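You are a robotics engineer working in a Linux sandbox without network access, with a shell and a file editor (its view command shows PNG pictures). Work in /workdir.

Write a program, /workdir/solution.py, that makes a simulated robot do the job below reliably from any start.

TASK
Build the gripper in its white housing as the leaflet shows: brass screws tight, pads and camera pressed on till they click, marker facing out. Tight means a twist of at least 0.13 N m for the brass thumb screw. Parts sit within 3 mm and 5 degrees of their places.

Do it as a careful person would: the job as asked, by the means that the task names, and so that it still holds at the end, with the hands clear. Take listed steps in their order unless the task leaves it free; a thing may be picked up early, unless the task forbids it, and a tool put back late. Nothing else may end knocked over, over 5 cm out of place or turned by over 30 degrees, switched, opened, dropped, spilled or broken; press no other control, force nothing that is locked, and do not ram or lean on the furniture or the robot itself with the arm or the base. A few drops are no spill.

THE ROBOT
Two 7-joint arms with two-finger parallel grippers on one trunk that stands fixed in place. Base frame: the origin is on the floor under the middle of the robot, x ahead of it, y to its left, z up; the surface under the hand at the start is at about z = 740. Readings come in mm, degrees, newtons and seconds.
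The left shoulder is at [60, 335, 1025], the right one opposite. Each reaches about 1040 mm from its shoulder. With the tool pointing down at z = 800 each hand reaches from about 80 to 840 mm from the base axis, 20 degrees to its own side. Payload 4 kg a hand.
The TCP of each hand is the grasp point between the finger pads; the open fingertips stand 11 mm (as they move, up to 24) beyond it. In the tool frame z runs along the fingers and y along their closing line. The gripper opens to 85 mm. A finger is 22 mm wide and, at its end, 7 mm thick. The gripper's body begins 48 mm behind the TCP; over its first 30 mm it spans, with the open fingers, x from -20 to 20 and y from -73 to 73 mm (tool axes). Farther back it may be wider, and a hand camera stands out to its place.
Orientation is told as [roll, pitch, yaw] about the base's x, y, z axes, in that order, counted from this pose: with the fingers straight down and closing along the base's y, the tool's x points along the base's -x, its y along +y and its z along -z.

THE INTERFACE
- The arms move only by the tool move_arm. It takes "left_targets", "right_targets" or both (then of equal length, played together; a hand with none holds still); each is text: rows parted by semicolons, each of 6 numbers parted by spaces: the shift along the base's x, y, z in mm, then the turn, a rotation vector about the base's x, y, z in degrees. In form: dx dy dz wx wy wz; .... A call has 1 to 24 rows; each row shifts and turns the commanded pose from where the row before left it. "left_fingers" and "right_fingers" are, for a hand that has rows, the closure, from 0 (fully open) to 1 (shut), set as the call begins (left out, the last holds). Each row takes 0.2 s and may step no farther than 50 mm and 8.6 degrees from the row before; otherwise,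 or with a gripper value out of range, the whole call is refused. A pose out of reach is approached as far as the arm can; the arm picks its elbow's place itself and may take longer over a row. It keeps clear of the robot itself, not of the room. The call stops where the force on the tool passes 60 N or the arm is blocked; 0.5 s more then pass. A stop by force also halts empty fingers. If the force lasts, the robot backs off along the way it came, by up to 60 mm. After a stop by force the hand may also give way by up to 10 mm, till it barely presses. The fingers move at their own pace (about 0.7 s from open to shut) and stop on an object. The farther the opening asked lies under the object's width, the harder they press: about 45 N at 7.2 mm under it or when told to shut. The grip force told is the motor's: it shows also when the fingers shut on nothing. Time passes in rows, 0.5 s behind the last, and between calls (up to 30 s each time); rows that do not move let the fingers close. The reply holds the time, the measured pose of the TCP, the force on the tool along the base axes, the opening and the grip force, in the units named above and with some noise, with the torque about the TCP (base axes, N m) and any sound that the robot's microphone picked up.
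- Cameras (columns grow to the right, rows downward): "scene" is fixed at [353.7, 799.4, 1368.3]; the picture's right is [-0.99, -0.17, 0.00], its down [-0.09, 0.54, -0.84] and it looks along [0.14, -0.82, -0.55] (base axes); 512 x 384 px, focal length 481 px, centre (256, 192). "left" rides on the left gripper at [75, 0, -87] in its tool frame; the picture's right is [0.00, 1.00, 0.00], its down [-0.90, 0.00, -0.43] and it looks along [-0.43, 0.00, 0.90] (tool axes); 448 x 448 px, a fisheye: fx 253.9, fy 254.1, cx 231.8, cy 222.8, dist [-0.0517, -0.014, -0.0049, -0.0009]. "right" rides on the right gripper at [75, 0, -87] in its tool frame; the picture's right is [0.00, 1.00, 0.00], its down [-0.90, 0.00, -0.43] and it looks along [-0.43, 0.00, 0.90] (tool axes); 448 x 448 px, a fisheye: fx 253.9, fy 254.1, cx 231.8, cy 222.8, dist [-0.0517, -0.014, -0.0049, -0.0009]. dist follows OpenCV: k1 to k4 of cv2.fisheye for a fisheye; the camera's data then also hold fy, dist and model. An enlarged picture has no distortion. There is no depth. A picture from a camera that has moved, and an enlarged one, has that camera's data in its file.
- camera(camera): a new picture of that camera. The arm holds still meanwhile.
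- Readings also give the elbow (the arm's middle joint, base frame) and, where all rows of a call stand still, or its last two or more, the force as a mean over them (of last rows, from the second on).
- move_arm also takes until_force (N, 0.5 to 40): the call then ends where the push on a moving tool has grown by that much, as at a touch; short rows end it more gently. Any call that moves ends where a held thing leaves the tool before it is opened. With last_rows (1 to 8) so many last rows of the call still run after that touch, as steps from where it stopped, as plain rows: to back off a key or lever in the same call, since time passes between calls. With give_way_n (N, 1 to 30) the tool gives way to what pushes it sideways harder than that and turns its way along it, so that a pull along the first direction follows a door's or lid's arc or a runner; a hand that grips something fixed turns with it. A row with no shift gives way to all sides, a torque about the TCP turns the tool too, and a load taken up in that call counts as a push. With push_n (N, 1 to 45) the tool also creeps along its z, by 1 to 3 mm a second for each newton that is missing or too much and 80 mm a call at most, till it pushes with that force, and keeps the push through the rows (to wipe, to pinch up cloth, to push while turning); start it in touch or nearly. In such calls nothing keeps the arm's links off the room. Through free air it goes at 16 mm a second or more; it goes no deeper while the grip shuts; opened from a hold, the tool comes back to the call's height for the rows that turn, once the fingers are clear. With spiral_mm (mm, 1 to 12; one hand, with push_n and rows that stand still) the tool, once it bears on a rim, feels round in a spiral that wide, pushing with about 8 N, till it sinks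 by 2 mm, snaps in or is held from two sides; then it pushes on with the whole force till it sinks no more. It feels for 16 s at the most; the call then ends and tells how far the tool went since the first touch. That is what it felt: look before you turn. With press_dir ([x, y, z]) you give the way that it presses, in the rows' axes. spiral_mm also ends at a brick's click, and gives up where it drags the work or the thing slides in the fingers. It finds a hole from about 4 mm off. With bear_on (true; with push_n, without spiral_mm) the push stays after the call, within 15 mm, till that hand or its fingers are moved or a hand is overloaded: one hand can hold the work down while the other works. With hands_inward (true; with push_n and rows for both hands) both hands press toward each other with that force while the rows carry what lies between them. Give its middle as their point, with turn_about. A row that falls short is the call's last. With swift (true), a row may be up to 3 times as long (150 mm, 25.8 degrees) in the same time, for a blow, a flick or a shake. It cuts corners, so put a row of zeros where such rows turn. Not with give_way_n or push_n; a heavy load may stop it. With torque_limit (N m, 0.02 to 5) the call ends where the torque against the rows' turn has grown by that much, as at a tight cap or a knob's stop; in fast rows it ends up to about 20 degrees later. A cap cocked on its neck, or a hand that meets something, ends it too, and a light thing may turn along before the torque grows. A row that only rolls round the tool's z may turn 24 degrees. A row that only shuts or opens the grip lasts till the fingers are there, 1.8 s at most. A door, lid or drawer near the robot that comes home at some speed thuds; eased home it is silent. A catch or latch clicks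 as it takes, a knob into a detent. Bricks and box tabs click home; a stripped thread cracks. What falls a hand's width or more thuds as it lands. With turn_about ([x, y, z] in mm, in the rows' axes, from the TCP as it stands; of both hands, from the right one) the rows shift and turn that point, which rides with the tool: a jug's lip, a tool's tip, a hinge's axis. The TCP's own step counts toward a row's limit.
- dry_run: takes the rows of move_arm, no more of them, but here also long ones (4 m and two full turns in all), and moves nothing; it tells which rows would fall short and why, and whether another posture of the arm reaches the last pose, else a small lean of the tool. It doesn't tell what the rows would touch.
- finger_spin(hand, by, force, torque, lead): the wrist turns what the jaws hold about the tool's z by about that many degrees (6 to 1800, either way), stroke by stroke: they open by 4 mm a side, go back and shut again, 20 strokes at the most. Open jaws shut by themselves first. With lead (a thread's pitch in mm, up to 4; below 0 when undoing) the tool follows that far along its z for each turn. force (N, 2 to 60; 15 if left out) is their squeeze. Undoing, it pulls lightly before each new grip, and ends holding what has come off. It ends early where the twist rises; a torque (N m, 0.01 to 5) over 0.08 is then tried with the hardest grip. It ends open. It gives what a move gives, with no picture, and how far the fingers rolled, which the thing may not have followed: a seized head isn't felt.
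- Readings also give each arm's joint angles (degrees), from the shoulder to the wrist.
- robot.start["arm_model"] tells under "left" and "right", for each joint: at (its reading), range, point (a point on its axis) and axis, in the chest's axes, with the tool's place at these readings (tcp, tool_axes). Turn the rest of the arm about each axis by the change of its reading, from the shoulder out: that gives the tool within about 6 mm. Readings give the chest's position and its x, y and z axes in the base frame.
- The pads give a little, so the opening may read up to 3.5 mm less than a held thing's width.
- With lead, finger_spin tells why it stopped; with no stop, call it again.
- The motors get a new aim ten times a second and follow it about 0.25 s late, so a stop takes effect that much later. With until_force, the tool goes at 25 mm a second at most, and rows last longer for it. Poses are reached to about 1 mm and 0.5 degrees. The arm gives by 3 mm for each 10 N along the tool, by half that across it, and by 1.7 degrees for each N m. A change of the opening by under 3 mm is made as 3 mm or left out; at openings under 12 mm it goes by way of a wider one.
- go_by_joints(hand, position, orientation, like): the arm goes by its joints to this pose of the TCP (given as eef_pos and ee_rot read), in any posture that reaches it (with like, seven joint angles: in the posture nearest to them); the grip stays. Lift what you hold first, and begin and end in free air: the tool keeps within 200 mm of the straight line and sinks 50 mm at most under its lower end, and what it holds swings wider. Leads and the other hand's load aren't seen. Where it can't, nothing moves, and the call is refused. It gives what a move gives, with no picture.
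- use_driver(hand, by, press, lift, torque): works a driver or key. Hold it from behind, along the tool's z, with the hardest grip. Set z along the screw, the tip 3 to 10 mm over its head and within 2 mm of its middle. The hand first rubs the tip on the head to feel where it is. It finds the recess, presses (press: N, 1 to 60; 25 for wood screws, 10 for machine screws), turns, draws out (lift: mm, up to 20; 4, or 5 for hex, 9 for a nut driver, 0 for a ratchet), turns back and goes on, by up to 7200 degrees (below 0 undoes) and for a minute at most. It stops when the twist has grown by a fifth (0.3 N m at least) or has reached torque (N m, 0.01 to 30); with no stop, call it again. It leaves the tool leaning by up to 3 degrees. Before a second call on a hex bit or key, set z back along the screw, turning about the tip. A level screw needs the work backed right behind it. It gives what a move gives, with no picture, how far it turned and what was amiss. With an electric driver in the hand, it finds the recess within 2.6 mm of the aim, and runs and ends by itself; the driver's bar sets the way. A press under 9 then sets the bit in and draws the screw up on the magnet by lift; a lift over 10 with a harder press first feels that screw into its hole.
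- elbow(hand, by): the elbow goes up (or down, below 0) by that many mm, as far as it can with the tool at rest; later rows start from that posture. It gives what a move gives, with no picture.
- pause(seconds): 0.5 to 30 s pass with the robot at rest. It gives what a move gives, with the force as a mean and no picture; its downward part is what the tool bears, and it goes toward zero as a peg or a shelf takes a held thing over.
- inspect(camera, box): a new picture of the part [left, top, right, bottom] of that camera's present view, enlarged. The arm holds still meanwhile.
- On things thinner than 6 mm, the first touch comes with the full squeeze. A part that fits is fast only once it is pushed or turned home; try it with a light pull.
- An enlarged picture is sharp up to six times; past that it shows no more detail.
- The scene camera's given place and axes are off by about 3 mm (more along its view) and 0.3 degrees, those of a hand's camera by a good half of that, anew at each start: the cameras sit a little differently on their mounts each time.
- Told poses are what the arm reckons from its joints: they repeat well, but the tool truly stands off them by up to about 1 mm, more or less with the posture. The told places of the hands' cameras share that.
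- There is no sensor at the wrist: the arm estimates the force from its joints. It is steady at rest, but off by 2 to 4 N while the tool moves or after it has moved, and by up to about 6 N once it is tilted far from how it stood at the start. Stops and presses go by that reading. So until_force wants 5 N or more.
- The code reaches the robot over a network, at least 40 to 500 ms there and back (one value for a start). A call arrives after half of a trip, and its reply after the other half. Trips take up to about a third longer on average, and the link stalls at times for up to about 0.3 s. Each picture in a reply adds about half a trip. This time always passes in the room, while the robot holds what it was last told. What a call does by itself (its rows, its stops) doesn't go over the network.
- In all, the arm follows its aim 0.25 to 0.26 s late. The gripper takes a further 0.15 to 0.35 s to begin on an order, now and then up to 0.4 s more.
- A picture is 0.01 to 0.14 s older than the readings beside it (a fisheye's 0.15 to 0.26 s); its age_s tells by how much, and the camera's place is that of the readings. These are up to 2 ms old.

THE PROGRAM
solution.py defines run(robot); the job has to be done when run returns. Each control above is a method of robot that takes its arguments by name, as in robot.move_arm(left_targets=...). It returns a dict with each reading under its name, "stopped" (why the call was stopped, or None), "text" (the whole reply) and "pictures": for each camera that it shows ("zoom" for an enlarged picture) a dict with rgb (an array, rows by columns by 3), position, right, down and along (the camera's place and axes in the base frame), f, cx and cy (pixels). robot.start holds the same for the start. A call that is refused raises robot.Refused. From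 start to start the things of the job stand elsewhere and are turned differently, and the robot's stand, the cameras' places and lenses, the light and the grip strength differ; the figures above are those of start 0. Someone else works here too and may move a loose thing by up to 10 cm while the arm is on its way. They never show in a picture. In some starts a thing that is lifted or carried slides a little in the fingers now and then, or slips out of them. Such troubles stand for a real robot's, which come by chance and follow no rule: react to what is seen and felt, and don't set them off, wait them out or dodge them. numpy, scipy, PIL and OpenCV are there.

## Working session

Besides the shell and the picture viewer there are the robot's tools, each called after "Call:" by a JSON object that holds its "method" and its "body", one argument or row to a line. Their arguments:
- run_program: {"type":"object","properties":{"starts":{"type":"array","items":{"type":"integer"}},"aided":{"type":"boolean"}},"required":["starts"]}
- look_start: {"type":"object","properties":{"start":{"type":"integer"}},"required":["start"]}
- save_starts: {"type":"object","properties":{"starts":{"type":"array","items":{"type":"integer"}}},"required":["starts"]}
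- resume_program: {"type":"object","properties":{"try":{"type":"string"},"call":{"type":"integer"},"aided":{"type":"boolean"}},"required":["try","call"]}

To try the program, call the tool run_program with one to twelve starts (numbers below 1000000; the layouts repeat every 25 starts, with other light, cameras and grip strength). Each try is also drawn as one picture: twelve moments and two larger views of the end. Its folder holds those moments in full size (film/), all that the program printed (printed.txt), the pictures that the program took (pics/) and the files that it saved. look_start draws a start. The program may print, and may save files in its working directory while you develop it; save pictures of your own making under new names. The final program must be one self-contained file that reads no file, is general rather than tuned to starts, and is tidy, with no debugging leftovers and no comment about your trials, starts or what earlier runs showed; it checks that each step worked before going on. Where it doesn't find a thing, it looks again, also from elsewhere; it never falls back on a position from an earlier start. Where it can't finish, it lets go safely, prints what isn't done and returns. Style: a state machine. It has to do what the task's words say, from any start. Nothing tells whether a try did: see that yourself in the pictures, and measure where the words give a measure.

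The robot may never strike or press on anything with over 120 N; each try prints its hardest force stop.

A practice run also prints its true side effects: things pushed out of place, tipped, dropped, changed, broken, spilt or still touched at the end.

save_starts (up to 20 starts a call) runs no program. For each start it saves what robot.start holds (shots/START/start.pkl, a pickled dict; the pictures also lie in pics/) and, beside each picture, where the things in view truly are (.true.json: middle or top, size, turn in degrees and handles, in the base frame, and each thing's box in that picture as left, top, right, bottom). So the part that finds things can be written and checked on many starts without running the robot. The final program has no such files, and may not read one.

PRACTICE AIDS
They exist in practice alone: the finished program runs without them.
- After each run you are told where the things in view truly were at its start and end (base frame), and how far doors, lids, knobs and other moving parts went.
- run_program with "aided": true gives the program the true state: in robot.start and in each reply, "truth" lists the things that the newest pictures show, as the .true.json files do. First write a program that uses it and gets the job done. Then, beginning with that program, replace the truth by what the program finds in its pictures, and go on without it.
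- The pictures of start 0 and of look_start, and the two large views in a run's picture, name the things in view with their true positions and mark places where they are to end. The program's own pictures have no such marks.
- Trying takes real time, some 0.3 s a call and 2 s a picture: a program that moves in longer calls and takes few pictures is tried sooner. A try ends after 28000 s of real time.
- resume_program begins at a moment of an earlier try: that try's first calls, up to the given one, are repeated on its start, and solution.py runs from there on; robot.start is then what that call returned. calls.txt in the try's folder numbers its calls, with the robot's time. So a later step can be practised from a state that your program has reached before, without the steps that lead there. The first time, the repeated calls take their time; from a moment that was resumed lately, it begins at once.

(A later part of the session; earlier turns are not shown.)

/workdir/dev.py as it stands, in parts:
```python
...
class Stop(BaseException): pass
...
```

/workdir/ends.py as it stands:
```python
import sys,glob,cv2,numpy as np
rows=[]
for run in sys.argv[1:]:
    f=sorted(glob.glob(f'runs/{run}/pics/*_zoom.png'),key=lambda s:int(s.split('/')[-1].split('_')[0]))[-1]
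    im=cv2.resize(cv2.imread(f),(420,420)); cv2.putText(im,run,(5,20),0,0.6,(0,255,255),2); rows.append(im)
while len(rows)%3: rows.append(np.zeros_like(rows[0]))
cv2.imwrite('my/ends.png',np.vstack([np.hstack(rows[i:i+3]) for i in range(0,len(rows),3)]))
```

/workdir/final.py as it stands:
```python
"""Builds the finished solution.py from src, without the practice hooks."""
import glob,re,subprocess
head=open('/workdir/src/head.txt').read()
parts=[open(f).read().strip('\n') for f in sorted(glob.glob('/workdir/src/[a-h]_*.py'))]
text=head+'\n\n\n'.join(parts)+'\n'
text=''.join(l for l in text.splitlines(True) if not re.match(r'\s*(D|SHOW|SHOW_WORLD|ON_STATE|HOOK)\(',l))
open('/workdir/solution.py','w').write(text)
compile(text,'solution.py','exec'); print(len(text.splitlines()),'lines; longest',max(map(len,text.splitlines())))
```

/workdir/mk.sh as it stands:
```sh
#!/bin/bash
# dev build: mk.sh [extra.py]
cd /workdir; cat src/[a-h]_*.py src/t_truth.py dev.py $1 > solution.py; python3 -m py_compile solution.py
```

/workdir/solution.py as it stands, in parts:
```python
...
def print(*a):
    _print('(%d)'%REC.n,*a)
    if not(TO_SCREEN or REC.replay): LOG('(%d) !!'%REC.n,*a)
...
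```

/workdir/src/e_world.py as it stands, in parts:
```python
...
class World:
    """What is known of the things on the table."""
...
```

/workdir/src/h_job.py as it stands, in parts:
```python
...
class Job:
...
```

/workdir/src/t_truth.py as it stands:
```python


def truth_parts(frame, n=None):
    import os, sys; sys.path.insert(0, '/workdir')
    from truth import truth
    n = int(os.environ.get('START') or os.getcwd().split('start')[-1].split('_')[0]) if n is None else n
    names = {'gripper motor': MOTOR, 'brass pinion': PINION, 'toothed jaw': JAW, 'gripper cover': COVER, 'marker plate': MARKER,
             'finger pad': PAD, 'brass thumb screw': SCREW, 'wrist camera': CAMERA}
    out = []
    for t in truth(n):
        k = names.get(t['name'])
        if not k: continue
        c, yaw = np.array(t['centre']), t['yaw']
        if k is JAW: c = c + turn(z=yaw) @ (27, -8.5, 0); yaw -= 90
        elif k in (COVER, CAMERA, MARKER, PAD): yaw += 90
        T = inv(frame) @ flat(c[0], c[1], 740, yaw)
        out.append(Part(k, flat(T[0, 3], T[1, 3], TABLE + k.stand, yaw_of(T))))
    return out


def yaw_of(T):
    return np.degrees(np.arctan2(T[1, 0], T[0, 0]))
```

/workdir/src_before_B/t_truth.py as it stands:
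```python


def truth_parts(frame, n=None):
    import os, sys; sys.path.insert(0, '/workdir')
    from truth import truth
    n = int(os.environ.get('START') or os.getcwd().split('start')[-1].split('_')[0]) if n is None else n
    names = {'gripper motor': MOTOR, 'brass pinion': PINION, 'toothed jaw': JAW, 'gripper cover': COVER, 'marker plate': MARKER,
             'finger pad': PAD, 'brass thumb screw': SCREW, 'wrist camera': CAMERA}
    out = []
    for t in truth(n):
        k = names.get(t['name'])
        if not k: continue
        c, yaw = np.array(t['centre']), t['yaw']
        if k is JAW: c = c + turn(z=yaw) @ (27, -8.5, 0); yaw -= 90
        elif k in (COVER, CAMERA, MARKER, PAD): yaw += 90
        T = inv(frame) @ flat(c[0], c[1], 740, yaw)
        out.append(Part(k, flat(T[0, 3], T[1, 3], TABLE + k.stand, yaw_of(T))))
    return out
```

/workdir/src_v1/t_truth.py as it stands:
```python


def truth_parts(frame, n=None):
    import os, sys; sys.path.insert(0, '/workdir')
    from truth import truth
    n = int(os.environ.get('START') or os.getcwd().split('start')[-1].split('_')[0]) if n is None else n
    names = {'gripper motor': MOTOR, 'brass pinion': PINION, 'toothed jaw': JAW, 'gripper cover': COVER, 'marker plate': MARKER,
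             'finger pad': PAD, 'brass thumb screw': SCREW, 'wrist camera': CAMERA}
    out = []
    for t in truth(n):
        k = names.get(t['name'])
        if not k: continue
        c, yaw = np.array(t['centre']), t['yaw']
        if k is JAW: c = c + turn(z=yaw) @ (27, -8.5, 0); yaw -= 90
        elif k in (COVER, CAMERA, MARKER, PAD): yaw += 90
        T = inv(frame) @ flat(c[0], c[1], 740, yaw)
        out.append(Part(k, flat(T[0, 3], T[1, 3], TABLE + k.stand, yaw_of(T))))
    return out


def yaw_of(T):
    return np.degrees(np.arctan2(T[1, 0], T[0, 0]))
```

```bash
cd /workdir; cat > x3.py <<'EOF'
RESUME=('045_start114',197,'search'); WATCHDOG=1100; CANDS=True
World.mistaken=[]
def grasp(job): raise Stop()
Job.grasp=grasp
EOF
./mk.sh x3.py
```

```text
(no output)
```

Call:
{"method": "resume_program", "body": {
  "try": "runs/045_start114",
  "call": 197
}}

```text
start 114: the program ran to its end; ended at 588 s after 36 calls; force stops 0; side effects: none; picture: runs/046_start114/film.png
truly, at the start (base frame, mm): gripper motor middle [672.0, 112.0, 764.0], turned -68.0 degrees; brass pinion middle [474.0, 83.0, 750.0], turned -20.0 degrees; toothed jaw middle [393.0, 74.0, 773.0], turned 89.0 degrees; toothed jaw middle [726.0, -137.0, 773.0], turned 28.0 degrees; gripper cover middle [673.0, -267.0, 754.0], turned -94.0 degrees; marker plate middle [490.0, 6.0, 774.0], turned -82.0 degrees; finger pad middle [576.0, 25.0, 751.0], turned -122.0 degrees; finger pad middle [497.0, -73.0, 751.0], turned 3.0 degrees; brass thumb screw middle [751.0, -195.0, 753.0], turned -51.0 degrees; brass thumb screw middle [711.0, -52.0, 753.0], turned 156.0 degrees; wrist camera middle [521.0, 162.0, 753.0], turned -63.0 degrees; white home button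 middle [505.0, 305.0, 747.0], turned -90.0 degrees; marker plate holder middle [490.0, 6.0, 747.0], turned -82.0 degrees; black grip button middle [505.0, 365.0, 747.0], turned -90.0 degrees; marker tile middle [575.0, 335.0, 747.0], turned -78.0 degrees; cover screw holder middle [585.0, -250.0, 747.0], turned -90.0 degrees
truly, at the end (base frame, mm): gripper motor middle [615.0, -70.0, 800.0], turned -180.0 degrees; brass pinion middle [616.0, -70.0, 818.0], turned -60.0 degrees; toothed jaw middle [607.0, -61.0, 841.0], turned 90.0 degrees; toothed jaw middle [759.0, -116.0, 782.0], turned 35.0 degrees; gripper cover middle [673.0, -267.0, 754.0], turned -94.0 degrees; marker plate middle [490.0, 6.0, 774.0], turned -82.0 degrees; finger pad middle [576.0, 25.0, 751.0], turned -122.0 degrees; finger pad middle [497.0, -73.0, 751.0], turned 3.0 degrees; brass thumb screw middle [751.0, -195.0, 753.0], turned -51.0 degrees; brass thumb screw middle [711.0, -52.0, 753.0], turned 156.0 degrees; wrist camera middle [521.0, 162.0, 753.0], turned -63.0 degrees; cover rest middle [673.0, -267.0, 746.0], turned -94.0 degrees; cover screw holder middle [585.0, -250.0, 747.0], turned -90.0 degrees; gripper leaflet middle [890.0, -10.0, 873.0], turned -92.0 degrees; marker plate holder middle [490.0, 6.0, 747.0], turned -82.0 degrees; green run button middle [505.0, 425.0, 747.0], turned -90.0 degrees
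(215) it is not clear how the jaw lies
(233) WATCHDOG
(233) STOP
(233) real 1147 s, cpu 771 s
```

```bash
cd /workdir; cut -c1-190 $(ls -d runs/*_start114 | tail -1)/log.txt | sed 's/cov 58.*mar -125,76//' | head -60
```

```text
(203) world  | jaw 1,29 missing []
(215) world  missing ['jaw']
(215) !! it is not clear how the jaw lies
(221) world  missing ['jaw']
(224) cand jaw 0.71 0.45 [ 1.77 44.95 -0.02] 0.03 2.07 False True
(224) world  missing ['jaw']
(227) cand jaw 0.71 0.45 [ 1.77 44.95 -0.02] 0.03 2.07 False True
(227) world  missing ['jaw']
(230) cand jaw 0.71 0.45 [ 1.77 44.95 -0.02] 0.03 2.07 False True
(230) world  missing ['jaw']
(233) cand jaw 0.84 0.8 [134.15 -62.79 -74.9 ] 63.69 -55.31 True True
(233) cand jaw 0.84 0.8 [134.24 -62.69 -74.91] 63.4 -55.35 False False
(233) cand jaw 0.73 0.75 [129.91 -65.83 -74.72] 69.99 -55.17 False False
(233) cand jaw 0.71 0.74 [133.85 -63.1  -74.73] 70.0 -55.22 False False
(233) cand jaw 0.65 0.75 [183.1  -29.51 -52.72] 109.96 124.28 False False
(233) cand jaw 0.63 0.74 [183.27 -28.52 -46.49] 115.02 125.24 False False
(233) cand jaw 0.56 0.71 [174.27 -35.07 -30.09] 135.0 124.71 False False
(233) cand jaw 0.56 0.69 [179.21 -31.55 -30.12] 135.0 124.87 False False
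(233) cand jaw 0.52 0.71 [ -31.53 -119.84  -52.74] 110.01 171.69 False False
(233) cand jaw 0.52 0.66 [ -12.19 -188.74  -37.51] 45.02 15.44 False False
(233) cand jaw 0.71 0.45 [ 1.77 44.95 -0.02] 0.03 2.07 False False
(233) cand jaw 0.53 0.63 [126.98 -48.84 -77.13] 20.01 126.25 False False
(233) cand jaw 0.53 0.63 [135.9  -61.47 -75.68] 45.01 -55.18 False False
(233) world  | jaw 134,-63 tilt 64 missing []
(233) !! WATCHDOG
(233) !! STOP
(233) !! real 1147 s, cpu 771 s
```

```bash
cd /workdir && python3 final.py && grep -n "D(\|SHOW\|yaw_of" solution.py; python3 -c "import solution; print('ok')"; wc -l solution.py; md5sum solution.py final_v1.py; diff final_v1.py solution.py
```

```text
2206 lines; longest 125
ok
2206 solution.py
c0884693b7a58b245eb10983d6c85d9c  solution.py
b672af669ce34171b8d9b1f7d2a9d767  final_v1.py
1104a1105
>     guessed: bool = False   # only picked out from afar, among the many ways it may have fallen
1233a1235
>         self.mistaken = []      # guessed parts that a close look did not bear out
1418,1419c1420,1421
<     """Looks down on the work area, from one place after another."""
<     height = MAT_HEIGHT - TABLE
---
>     """Looks down on the work area from one place after another; glare may leave no clear fit, but two that agree."""
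>     height, sightings = MAT_HEIGHT - TABLE, []
1429c1431,1436
<         if best and best.support > 0.78 and best.count > 120:
---
>         if best and best.support > 0.4 and best.count > 120:
>             if best.support > 0.78:
>                 return best.pose
>             sightings.append(best)
>     for best, other in itertools.permutations(sorted(sightings, key=lambda found: -found.support), 2):
>         if norm(step_between(best.pose, other.pose)) < 12:
1461c1468
<         if found.support > 0.7:
---
>         if found.support > 0.45:
1591a1599,1607
> def plausible(world, part):
>     """Whether such a part is missing and has room there; it may lean on the leaflet, whose place is less sure."""
>     shape = part.kind.shape
>     points = apply(part.pose, np.r_[shape.skin, 0.6 * shape.skin + 0.4 * shape.middle])
>     return (part.kind in world.missing()
>             and gap(points, world.solids(MARKER_HOLDER, LEAFLET)) > -1 and gap(points, world.solids(MARKER_HOLDER)) > -6
>             and all(norm(part.middle - other.middle) > 15 for other in world.mistaken if other.kind is part.kind))
> 
> 
1610,1613c1626,1628
<             core = apply(T, 0.6 * kind.shape.skin + 0.4 * kind.shape.middle)
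<             clear = gap(np.r_[core, apply(T, kind.shape.skin)], world.solids(MARKER_HOLDER)) > -1
<             if (worth > good_merit(kind) or fallen and worth + outline > 1.4) and clear and kind in world.missing():
<                 world.parts.append(Part(kind, T))
---
>             part = Part(kind, T, guessed=fallen)
>             if (worth > good_merit(kind) or fallen and worth + outline > 1.4) and plausible(world, part):
>                 world.parts.append(part)
1790c1805
<         state = self.lose(part.middle)
---
>         state = self.lose(self.last_seen if part.guessed else part.middle)
1794c1809
<             found.examined, found.failed = True, part.failed
---
>             found.examined, found.guessed, found.failed = True, False, part.failed
1798c1813,1815
<         return self.choose if world.loose(part.kind) else state
---
>         if part.guessed:
>             world.mistaken.append(part)
>         return self.choose if world.loose(part.kind) or self.last_seen is None else state
1821c1838
<             if (tilt_of(self.part.pose) > 1 or self.part.failed) and not self.part.examined:
---
>             if (self.part.guessed or self.part.failed or tilt_of(self.part.pose) > 1) and not self.part.examined:
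```

Call:
{"method": "run_program", "body": {
  "starts": [200,201,202,203,204,205],
  "aided": false
}}

```text
start 200: the program ran to its end; ended at 1251 s after 644 calls; force stops 0; side effects: none; picture: runs/047_start200/film.png
truly, at the start (base frame, mm): gripper motor middle [714.0, 12.0, 764.0], turned -60.0 degrees; brass pinion middle [494.0, 233.0, 750.0], turned -41.0 degrees; toothed jaw middle [624.0, 140.0, 773.0], turned -140.0 degrees; toothed jaw middle [375.0, 55.0, 773.0], turned 6.0 degrees; gripper cover middle [699.0, -199.0, 754.0], turned -88.0 degrees; marker plate middle [510.0, 63.0, 774.0], turned -101.0 degrees; finger pad middle [424.0, -153.0, 751.0], turned 45.0 degrees; brass thumb screw middle [472.0, -20.0, 753.0], turned 54.0 degrees; brass thumb screw middle [633.0, 70.0, 753.0], turned -56.0 degrees; wrist camera middle [526.0, 306.0, 753.0], turned -108.0 degrees; cover screw holder middle [585.0, -200.0, 747.0], turned -90.0 degrees; marker plate holder middle [510.0, 63.0, 747.0], turned -101.0 degrees; cover rest middle [699.0, -199.0, 746.0], turned -88.0 degrees; black ring light middle [470.0, -487.0, 747.0], turned -90.0 degrees; glass window middle [610.0, -480.0, 747.0], turned -90.0 degrees; white home button middle [505.0, 355.0, 747.0], turned -90.0 degrees
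truly, at the end (base frame, mm): gripper motor middle [616.0, -20.0, 800.0], turned 0.0 degrees; brass pinion middle [615.0, -20.0, 818.0], turned -58.0 degrees; toothed jaw middle [624.0, -29.0, 841.0], turned -90.0 degrees; toothed jaw middle [607.0, -11.0, 841.0], turned 90.0 degrees; gripper cover middle [615.0, -20.0, 821.0], turned -90.0 degrees; marker plate middle [579.0, -20.0, 814.0], turned -90.0 degrees; finger pad middle [616.0, 16.0, 867.0], turned 90.0 degrees; finger pad middle [615.0, -56.0, 867.0], turned 90.0 degrees; brass thumb screw middle [615.0, -92.0, 826.0], turned -125.0 degrees; brass thumb screw middle [615.0, 52.0, 826.0], turned 93.0 degrees; wrist camera middle [659.0, -20.0, 819.0], turned -90.0 degrees; marker plate holder middle [510.0, 63.0, 747.0], turned -101.0 degrees; cover screw holder middle [585.0, -200.0, 747.0], turned -90.0 degrees; green run button middle [505.0, 475.0, 747.0], turned -90.0 degrees; black grip button middle [505.0, 415.0, 747.0], turned -90.0 degrees; white home button middle [505.0, 355.0, 747.0], turned -90.0 degrees
the screw has been moved

start 201: the program ran to its end; ended at 1240 s after 575 calls; force stops 0; side effects: none; picture: runs/047_start201/film.png
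truly, at the start (base frame, mm): gripper motor middle [728.0, 272.0, 764.0], turned -151.0 degrees; brass pinion middle [651.0, 142.0, 750.0], turned 107.0 degrees; toothed jaw middle [399.0, 140.0, 773.0], turned -71.0 degrees; toothed jaw middle [544.0, 212.0, 773.0], turned 101.0 degrees; gripper cover middle [686.0, -131.0, 754.0], turned -104.0 degrees; marker plate middle [473.0, 147.0, 774.0], turned -100.0 degrees; finger pad middle [702.0, 125.0, 751.0], turned -40.0 degrees; finger pad middle [430.0, 38.0, 751.0], turned 18.0 degrees; brass thumb screw middle [535.0, -24.0, 753.0], turned 145.0 degrees; brass thumb screw middle [786.0, -253.0, 753.0], turned -177.0 degrees; wrist camera middle [329.0, 161.0, 753.0], turned 140.0 degrees; white home button middle [505.0, 405.0, 747.0], turned -90.0 degrees; marker plate holder middle [473.0, 147.0, 747.0], turned -100.0 degrees; black grip button middle [505.0, 465.0, 747.0], turned -90.0 degrees; marker tile middle [575.0, 435.0, 747.0], turned -78.0 degrees; cover screw holder middle [585.0, -150.0, 747.0], turned -90.0 degrees
truly, at the end (base frame, mm): gripper motor middle [615.0, 30.0, 800.0], turned 90.0 degrees; brass pinion middle [615.0, 30.0, 818.0], turned 180.0 degrees; toothed jaw middle [624.0, 21.0, 841.0], turned -90.0 degrees; toothed jaw middle [607.0, 39.0, 841.0], turned 90.0 degrees; gripper cover middle [615.0, 30.0, 821.0], turned -90.0 degrees; marker plate middle [579.0, 30.0, 814.0], turned -90.0 degrees; finger pad middle [615.0, -6.0, 867.0], turned -90.0 degrees; finger pad middle [615.0, 66.0, 867.0], turned 90.0 degrees; brass thumb screw middle [615.0, 102.0, 826.0], turned 66.0 degrees; brass thumb screw middle [615.0, -42.0, 826.0], turned -167.0 degrees; wrist camera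 middle [659.0, 30.0, 819.0], turned 90.0 degrees; cover screw holder middle [585.0, -150.0, 747.0], turned -90.0 degrees; black grip button middle [505.0, 465.0, 747.0], turned -90.0 degrees; marker plate holder middle [473.0, 147.0, 747.0], turned -100.0 degrees; green run button middle [505.0, 525.0, 747.0], turned -90.0 degrees; white home button middle [505.0, 405.0, 747.0], turned -90.0 degrees

start 202: the program ran to its end; ended at 1179 s after 601 calls; force stops 0; side effects: none; picture: runs/047_start202/film.png
truly, at the start (base frame, mm): gripper motor middle [527.0, 137.0, 764.0], turned -32.0 degrees; brass pinion middle [381.0, 39.0, 750.0], turned -151.0 degrees; toothed jaw middle [682.0, 144.0, 773.0], turned -162.0 degrees; toothed jaw middle [733.0, -92.0, 773.0], turned -74.0 degrees; gripper cover middle [705.0, -236.0, 754.0], turned -93.0 degrees; marker plate middle [504.0, 71.0, 774.0], turned -101.0 degrees; finger pad middle [499.0, -125.0, 751.0], turned 85.0 degrees; finger pad middle [542.0, -289.0, 751.0], turned 17.0 degrees; brass thumb screw middle [511.0, -58.0, 753.0], turned 169.0 degrees; brass thumb screw middle [714.0, 50.0, 753.0], turned -41.0 degrees; wrist camera middle [532.0, -1.0, 753.0], turned 60.0 degrees; cover screw holder middle [585.0, -200.0, 747.0], turned -90.0 degrees; cover rest middle [705.0, -236.0, 746.0], turned -93.0 degrees; marker plate holder middle [504.0, 71.0, 747.0], turned -101.0 degrees; white home button middle [505.0, 355.0, 747.0], turned -90.0 degrees; black ring light middle [470.0, -487.0, 747.0], turned -90.0 degrees
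truly, at the end (base frame, mm): gripper motor middle [616.0, -20.0, 800.0], turned -90.0 degrees; brass pinion middle [616.0, -20.0, 818.0], turned -151.0 degrees; toothed jaw middle [624.0, -29.0, 841.0], turned -90.0 degrees; toothed jaw middle [606.0, -10.0, 841.0], turned 90.0 degrees; gripper cover middle [615.0, -20.0, 821.0], turned -90.0 degrees; marker plate middle [579.0, -20.0, 814.0], turned -90.0 degrees; finger pad middle [615.0, -56.0, 867.0], turned 90.0 degrees; finger pad middle [615.0, 17.0, 867.0], turned 90.0 degrees; brass thumb screw middle [615.0, 52.0, 826.0], turned 107.0 degrees; brass thumb screw middle [615.0, -92.0, 826.0], turned -150.0 degrees; wrist camera middle [659.0, -20.0, 819.0], turned -90.0 degrees; cover screw holder middle [585.0, -200.0, 747.0], turned -90.0 degrees; marker plate holder middle [504.0, 71.0, 747.0], turned -101.0 degrees; green run button middle [505.0, 475.0, 747.0], turned -90.0 degrees; black grip button middle [505.0, 415.0, 747.0], turned -90.0 degrees; white home button middle [505.0, 355.0, 747.0], turned -90.0 degrees
the right hand stopped: stopped in row 4 (right hand): the held thing left the tool; the commanded pose is now the measured one

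start 203: the program ran to its end; ended at 1073 s after 577 calls; force stops 0; side effects: none; picture: runs/047_start203/film.png
truly, at the start (base frame, mm): gripper motor middle [562.0, 122.0, 764.0], turned -36.0 degrees; brass pinion middle [736.0, 61.0, 750.0], turned 138.0 degrees; toothed jaw middle [631.0, 135.0, 773.0], turned -168.0 degrees; toothed jaw middle [718.0, -20.0, 773.0], turned 72.0 degrees; gripper cover middle [691.0, -190.0, 754.0], turned -71.0 degrees; marker plate middle [479.0, 132.0, 774.0], turned -89.0 degrees; finger pad middle [391.0, -199.0, 751.0], turned 44.0 degrees; finger pad middle [541.0, -175.0, 751.0], turned -81.0 degrees; brass thumb screw middle [551.0, 220.0, 753.0], turned -83.0 degrees; brass thumb screw middle [526.0, 4.0, 753.0], turned -112.0 degrees; wrist camera middle [735.0, 146.0, 753.0], turned -136.0 degrees; marker plate holder middle [479.0, 132.0, 747.0], turned -89.0 degrees; cover screw holder middle [585.0, -150.0, 747.0], turned -90.0 degrees; white home button middle [505.0, 405.0, 747.0], turned -90.0 degrees; black ring light middle [469.0, -437.0, 747.0], turned -90.0 degrees; cover rest middle [691.0, -190.0, 746.0], turned -71.0 degrees
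truly, at the end (base frame, mm): gripper motor middle [615.0, 30.0, 800.0], turned -90.0 degrees; brass pinion middle [615.0, 30.0, 818.0], turned 150.0 degrees; toothed jaw middle [624.0, 22.0, 841.0], turned -90.0 degrees; toothed jaw middle [607.0, 38.0, 841.0], turned 90.0 degrees; gripper cover middle [615.0, 30.0, 821.0], turned 90.0 degrees; marker plate middle [579.0, 30.0, 814.0], turned -90.0 degrees; finger pad middle [615.0, 65.0, 867.0], turned 90.0 degrees; finger pad middle [615.0, -5.0, 867.0], turned -90.0 degrees; brass thumb screw middle [615.0, 102.0, 826.0], turned -166.0 degrees; brass thumb screw middle [615.0, -42.0, 826.0], turned -111.0 degrees; wrist camera middle [659.0, 30.0, 819.0], turned -90.0 degrees; cover screw holder middle [585.0, -150.0, 747.0], turned -90.0 degrees; marker plate holder middle [479.0, 132.0, 747.0], turned -89.0 degrees; black grip button middle [505.0, 465.0, 747.0], turned -90.0 degrees; green run button middle [505.0, 525.0, 747.0], turned -90.0 degrees; white home button middle [505.0, 405.0, 747.0], turned -90.0 degrees

start 204: the program ran to its end; ended at 1255 s after 631 calls; force stops 0; side effects: none; picture: runs/047_start204/film.png
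truly, at the start (base frame, mm): gripper motor middle [513.0, -242.0, 764.0], turned 85.0 degrees; brass pinion middle [586.0, 17.0, 750.0], turned 7.0 degrees; toothed jaw middle [612.0, 150.0, 773.0], turned -2.0 degrees; toothed jaw middle [462.0, 63.0, 773.0], turned -37.0 degrees; gripper cover middle [741.0, -296.0, 754.0], turned -96.0 degrees; marker plate middle [489.0, -158.0, 774.0], turned -57.0 degrees; finger pad middle [395.0, -182.0, 751.0], turned -147.0 degrees; finger pad middle [573.0, -158.0, 751.0], turned -9.0 degrees; brass thumb screw middle [770.0, -117.0, 753.0], turned 131.0 degrees; brass thumb screw middle [465.0, -328.0, 753.0], turned 115.0 degrees; wrist camera middle [726.0, 143.0, 753.0], turned 65.0 degrees; white home button middle [555.0, 255.0, 747.0], turned -90.0 degrees; black grip button middle [555.0, 315.0, 747.0], turned -90.0 degrees; marker tile middle [625.0, 285.0, 747.0], turned -78.0 degrees; marker plate holder middle [489.0, -158.0, 747.0], turned -57.0 degrees; cover screw holder middle [635.0, -300.0, 747.0], turned -90.0 degrees
truly, at the end (base frame, mm): gripper motor middle [665.0, -119.0, 800.0], turned 180.0 degrees; brass pinion middle [665.0, -119.0, 818.0], turned -28.0 degrees; toothed jaw middle [657.0, -112.0, 841.0], turned 90.0 degrees; toothed jaw middle [674.0, -128.0, 841.0], turned -90.0 degrees; gripper cover middle [665.0, -120.0, 821.0], turned -90.0 degrees; marker plate middle [629.0, -120.0, 814.0], turned -90.0 degrees; finger pad middle [665.0, -85.0, 867.0], turned -91.0 degrees; finger pad middle [665.0, -155.0, 867.0], turned -90.0 degrees; brass thumb screw middle [665.0, -48.0, 826.0], turned 78.0 degrees; brass thumb screw middle [665.0, -192.0, 826.0], turned 147.0 degrees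; wrist camera middle [709.0, -120.0, 819.0], turned 90.0 degrees; marker plate holder middle [489.0, -158.0, 747.0], turned -57.0 degrees; cover screw holder middle [635.0, -300.0, 747.0], turned -90.0 degrees; cover rest middle [741.0, -296.0, 746.0], turned -96.0 degrees; green run button middle [555.0, 375.0, 747.0], turned -90.0 degrees; black grip button middle [555.0, 315.0, 747.0], turned -90.0 degrees
the cover does not go in
the right hand stopped: stopped in row 4 (right hand): the held thing left the tool; the commanded pose is now the measured one

start 205: the program ran to its end; ended at 1122 s after 581 calls; force stops 0; side effects: none; picture: runs/047_start205/film.png
truly, at the start (base frame, mm): gripper motor middle [739.0, 112.0, 764.0], turned -4.0 degrees; brass pinion middle [524.0, 21.0, 750.0], turned -39.0 degrees; toothed jaw middle [724.0, 343.0, 773.0], turned -73.0 degrees; toothed jaw middle [422.0, 342.0, 773.0], turned 73.0 degrees; gripper cover middle [684.0, -79.0, 754.0], turned -97.0 degrees; marker plate middle [443.0, 99.0, 774.0], turned -73.0 degrees; finger pad middle [549.0, 278.0, 751.0], turned 128.0 degrees; finger pad middle [395.0, 2.0, 751.0], turned 81.0 degrees; brass thumb screw middle [402.0, -99.0, 753.0], turned -136.0 degrees; brass thumb screw middle [724.0, 48.0, 753.0], turned 23.0 degrees; wrist camera middle [676.0, 220.0, 753.0], turned 138.0 degrees; marker plate holder middle [443.0, 99.0, 747.0], turned -73.0 degrees; white home button middle [505.0, 505.0, 747.0], turned -90.0 degrees; cover screw holder middle [585.0, -50.0, 747.0], turned -90.0 degrees; black grip button middle [505.0, 565.0, 747.0], turned -90.0 degrees; marker tile middle [575.0, 535.0, 747.0], turned -78.0 degrees
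truly, at the end (base frame, mm): gripper motor middle [615.0, 130.0, 800.0], turned -90.0 degrees; brass pinion middle [615.0, 130.0, 818.0], turned -34.0 degrees; toothed jaw middle [624.0, 120.0, 841.0], turned -90.0 degrees; toothed jaw middle [606.0, 139.0, 841.0], turned 90.0 degrees; gripper cover middle [614.0, 130.0, 821.0], turned -90.0 degrees; marker plate middle [579.0, 130.0, 814.0], turned -90.0 degrees; finger pad middle [615.0, 93.0, 867.0], turned 90.0 degrees; finger pad middle [615.0, 166.0, 867.0], turned 90.0 degrees; brass thumb screw middle [615.0, 58.0, 826.0], turned 180.0 degrees; brass thumb screw middle [615.0, 202.0, 826.0], turned 11.0 degrees; wrist camera middle [659.0, 130.0, 819.0], turned 90.0 degrees; blue camera body middle [367.0, -460.0, 761.0], turned -80.0 degrees; marker plate holder middle [443.0, 99.0, 747.0], turned -73.0 degrees; camera lens middle [365.0, -533.0, 758.0], turned -90.0 degrees; red lens filter middle [365.0, -600.0, 746.0], turned -90.0 degrees; black ring light middle [470.0, -337.0, 747.0], turned -90.0 degrees
the screw does not look as it should
```

```bash
cd /workdir && for s in 200 201 202 203 204 205; do echo "== $s"; cat runs/047_start$s/printed.txt; done; python3 ends.py runs/047_start20[0-5]
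```

```text
== 200
the screw has been moved
== 201
== 202
the right hand stopped: stopped in row 4 (right hand): the held thing left the tool; the commanded pose is now the measured one
== 203
== 204
the cover does not go in
the right hand stopped: stopped in row 4 (right hand): the held thing left the tool; the commanded pose is now the measured one
== 205
the screw does not look as it shouldTraceback (most recent call last):
  File "/workdir/ends.py", line 4, in <module>
    f=sorted(glob.glob(f'runs/{run}/pics/*_zoom.png'),key=lambda s:int(s.split('/')[-1].split('_')[0]))[-1]
      ~~~~~~~~~~~~~~~~~~~~~~~~~~~~~~~~~~~~~~~~~~~~~~~~~~~~~~~~~~~~~~~~~~~~~~~~~~~~~~~~~~~~~~~~~~~~~~~~~^^^^
IndexError: list index out of range
```

View /workdir/my/ends.png

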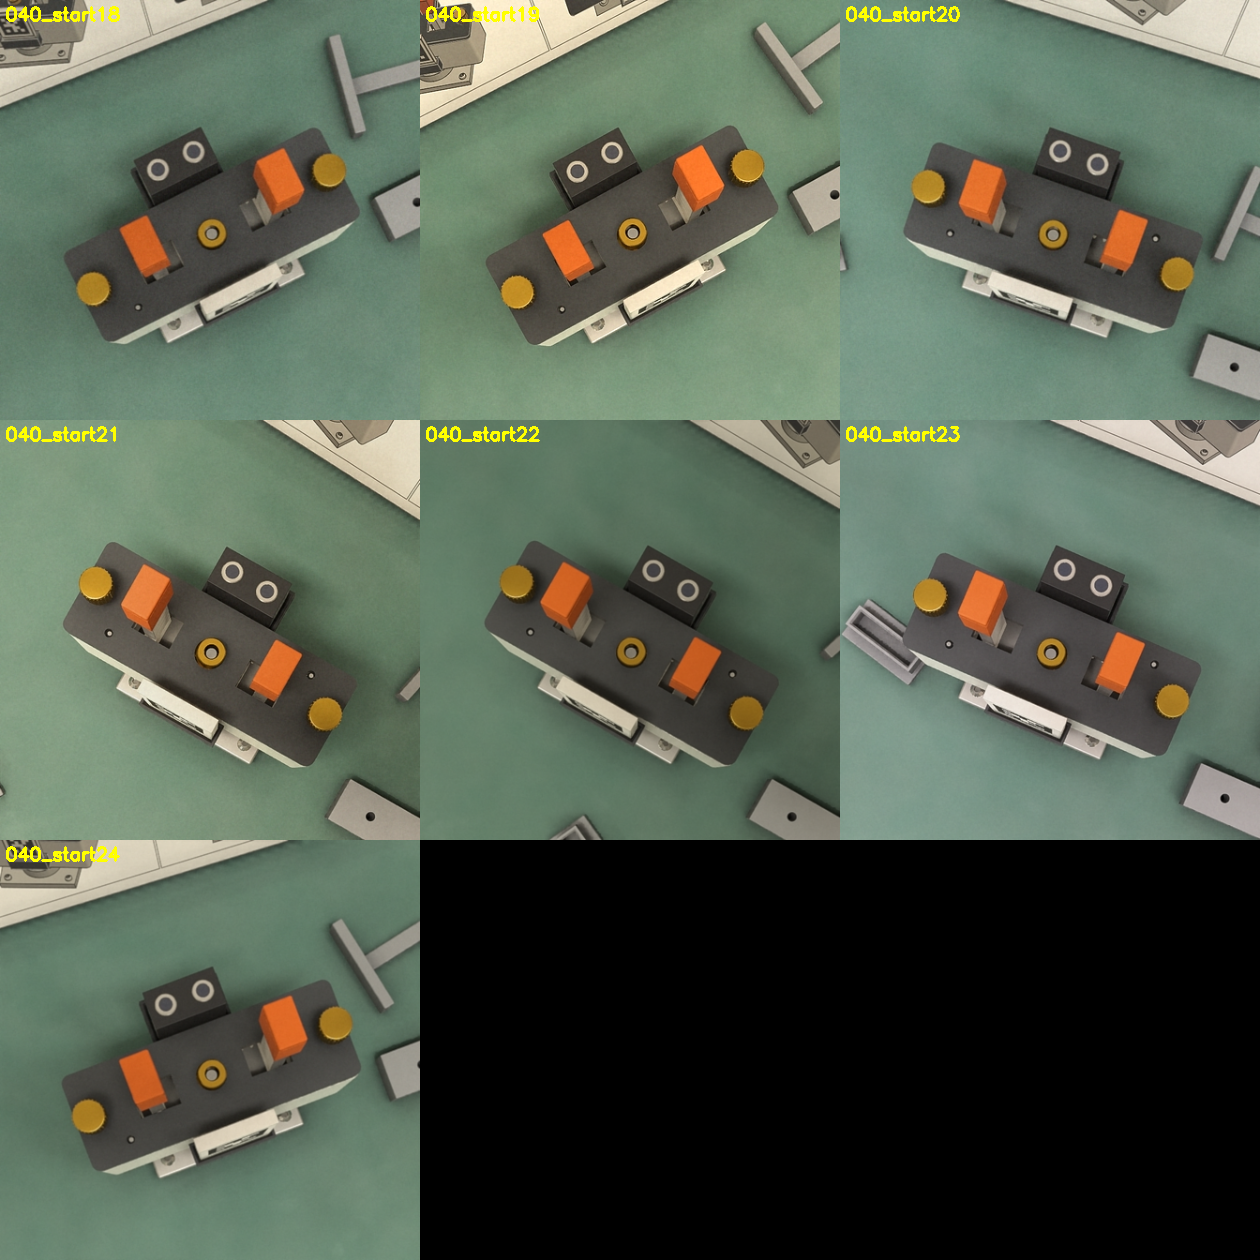

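```bash
cd /workdir && python3 ends.py 047_start200 047_start201 047_start202 047_start203 047_start204 047_start205
```

```text
(no output)
```

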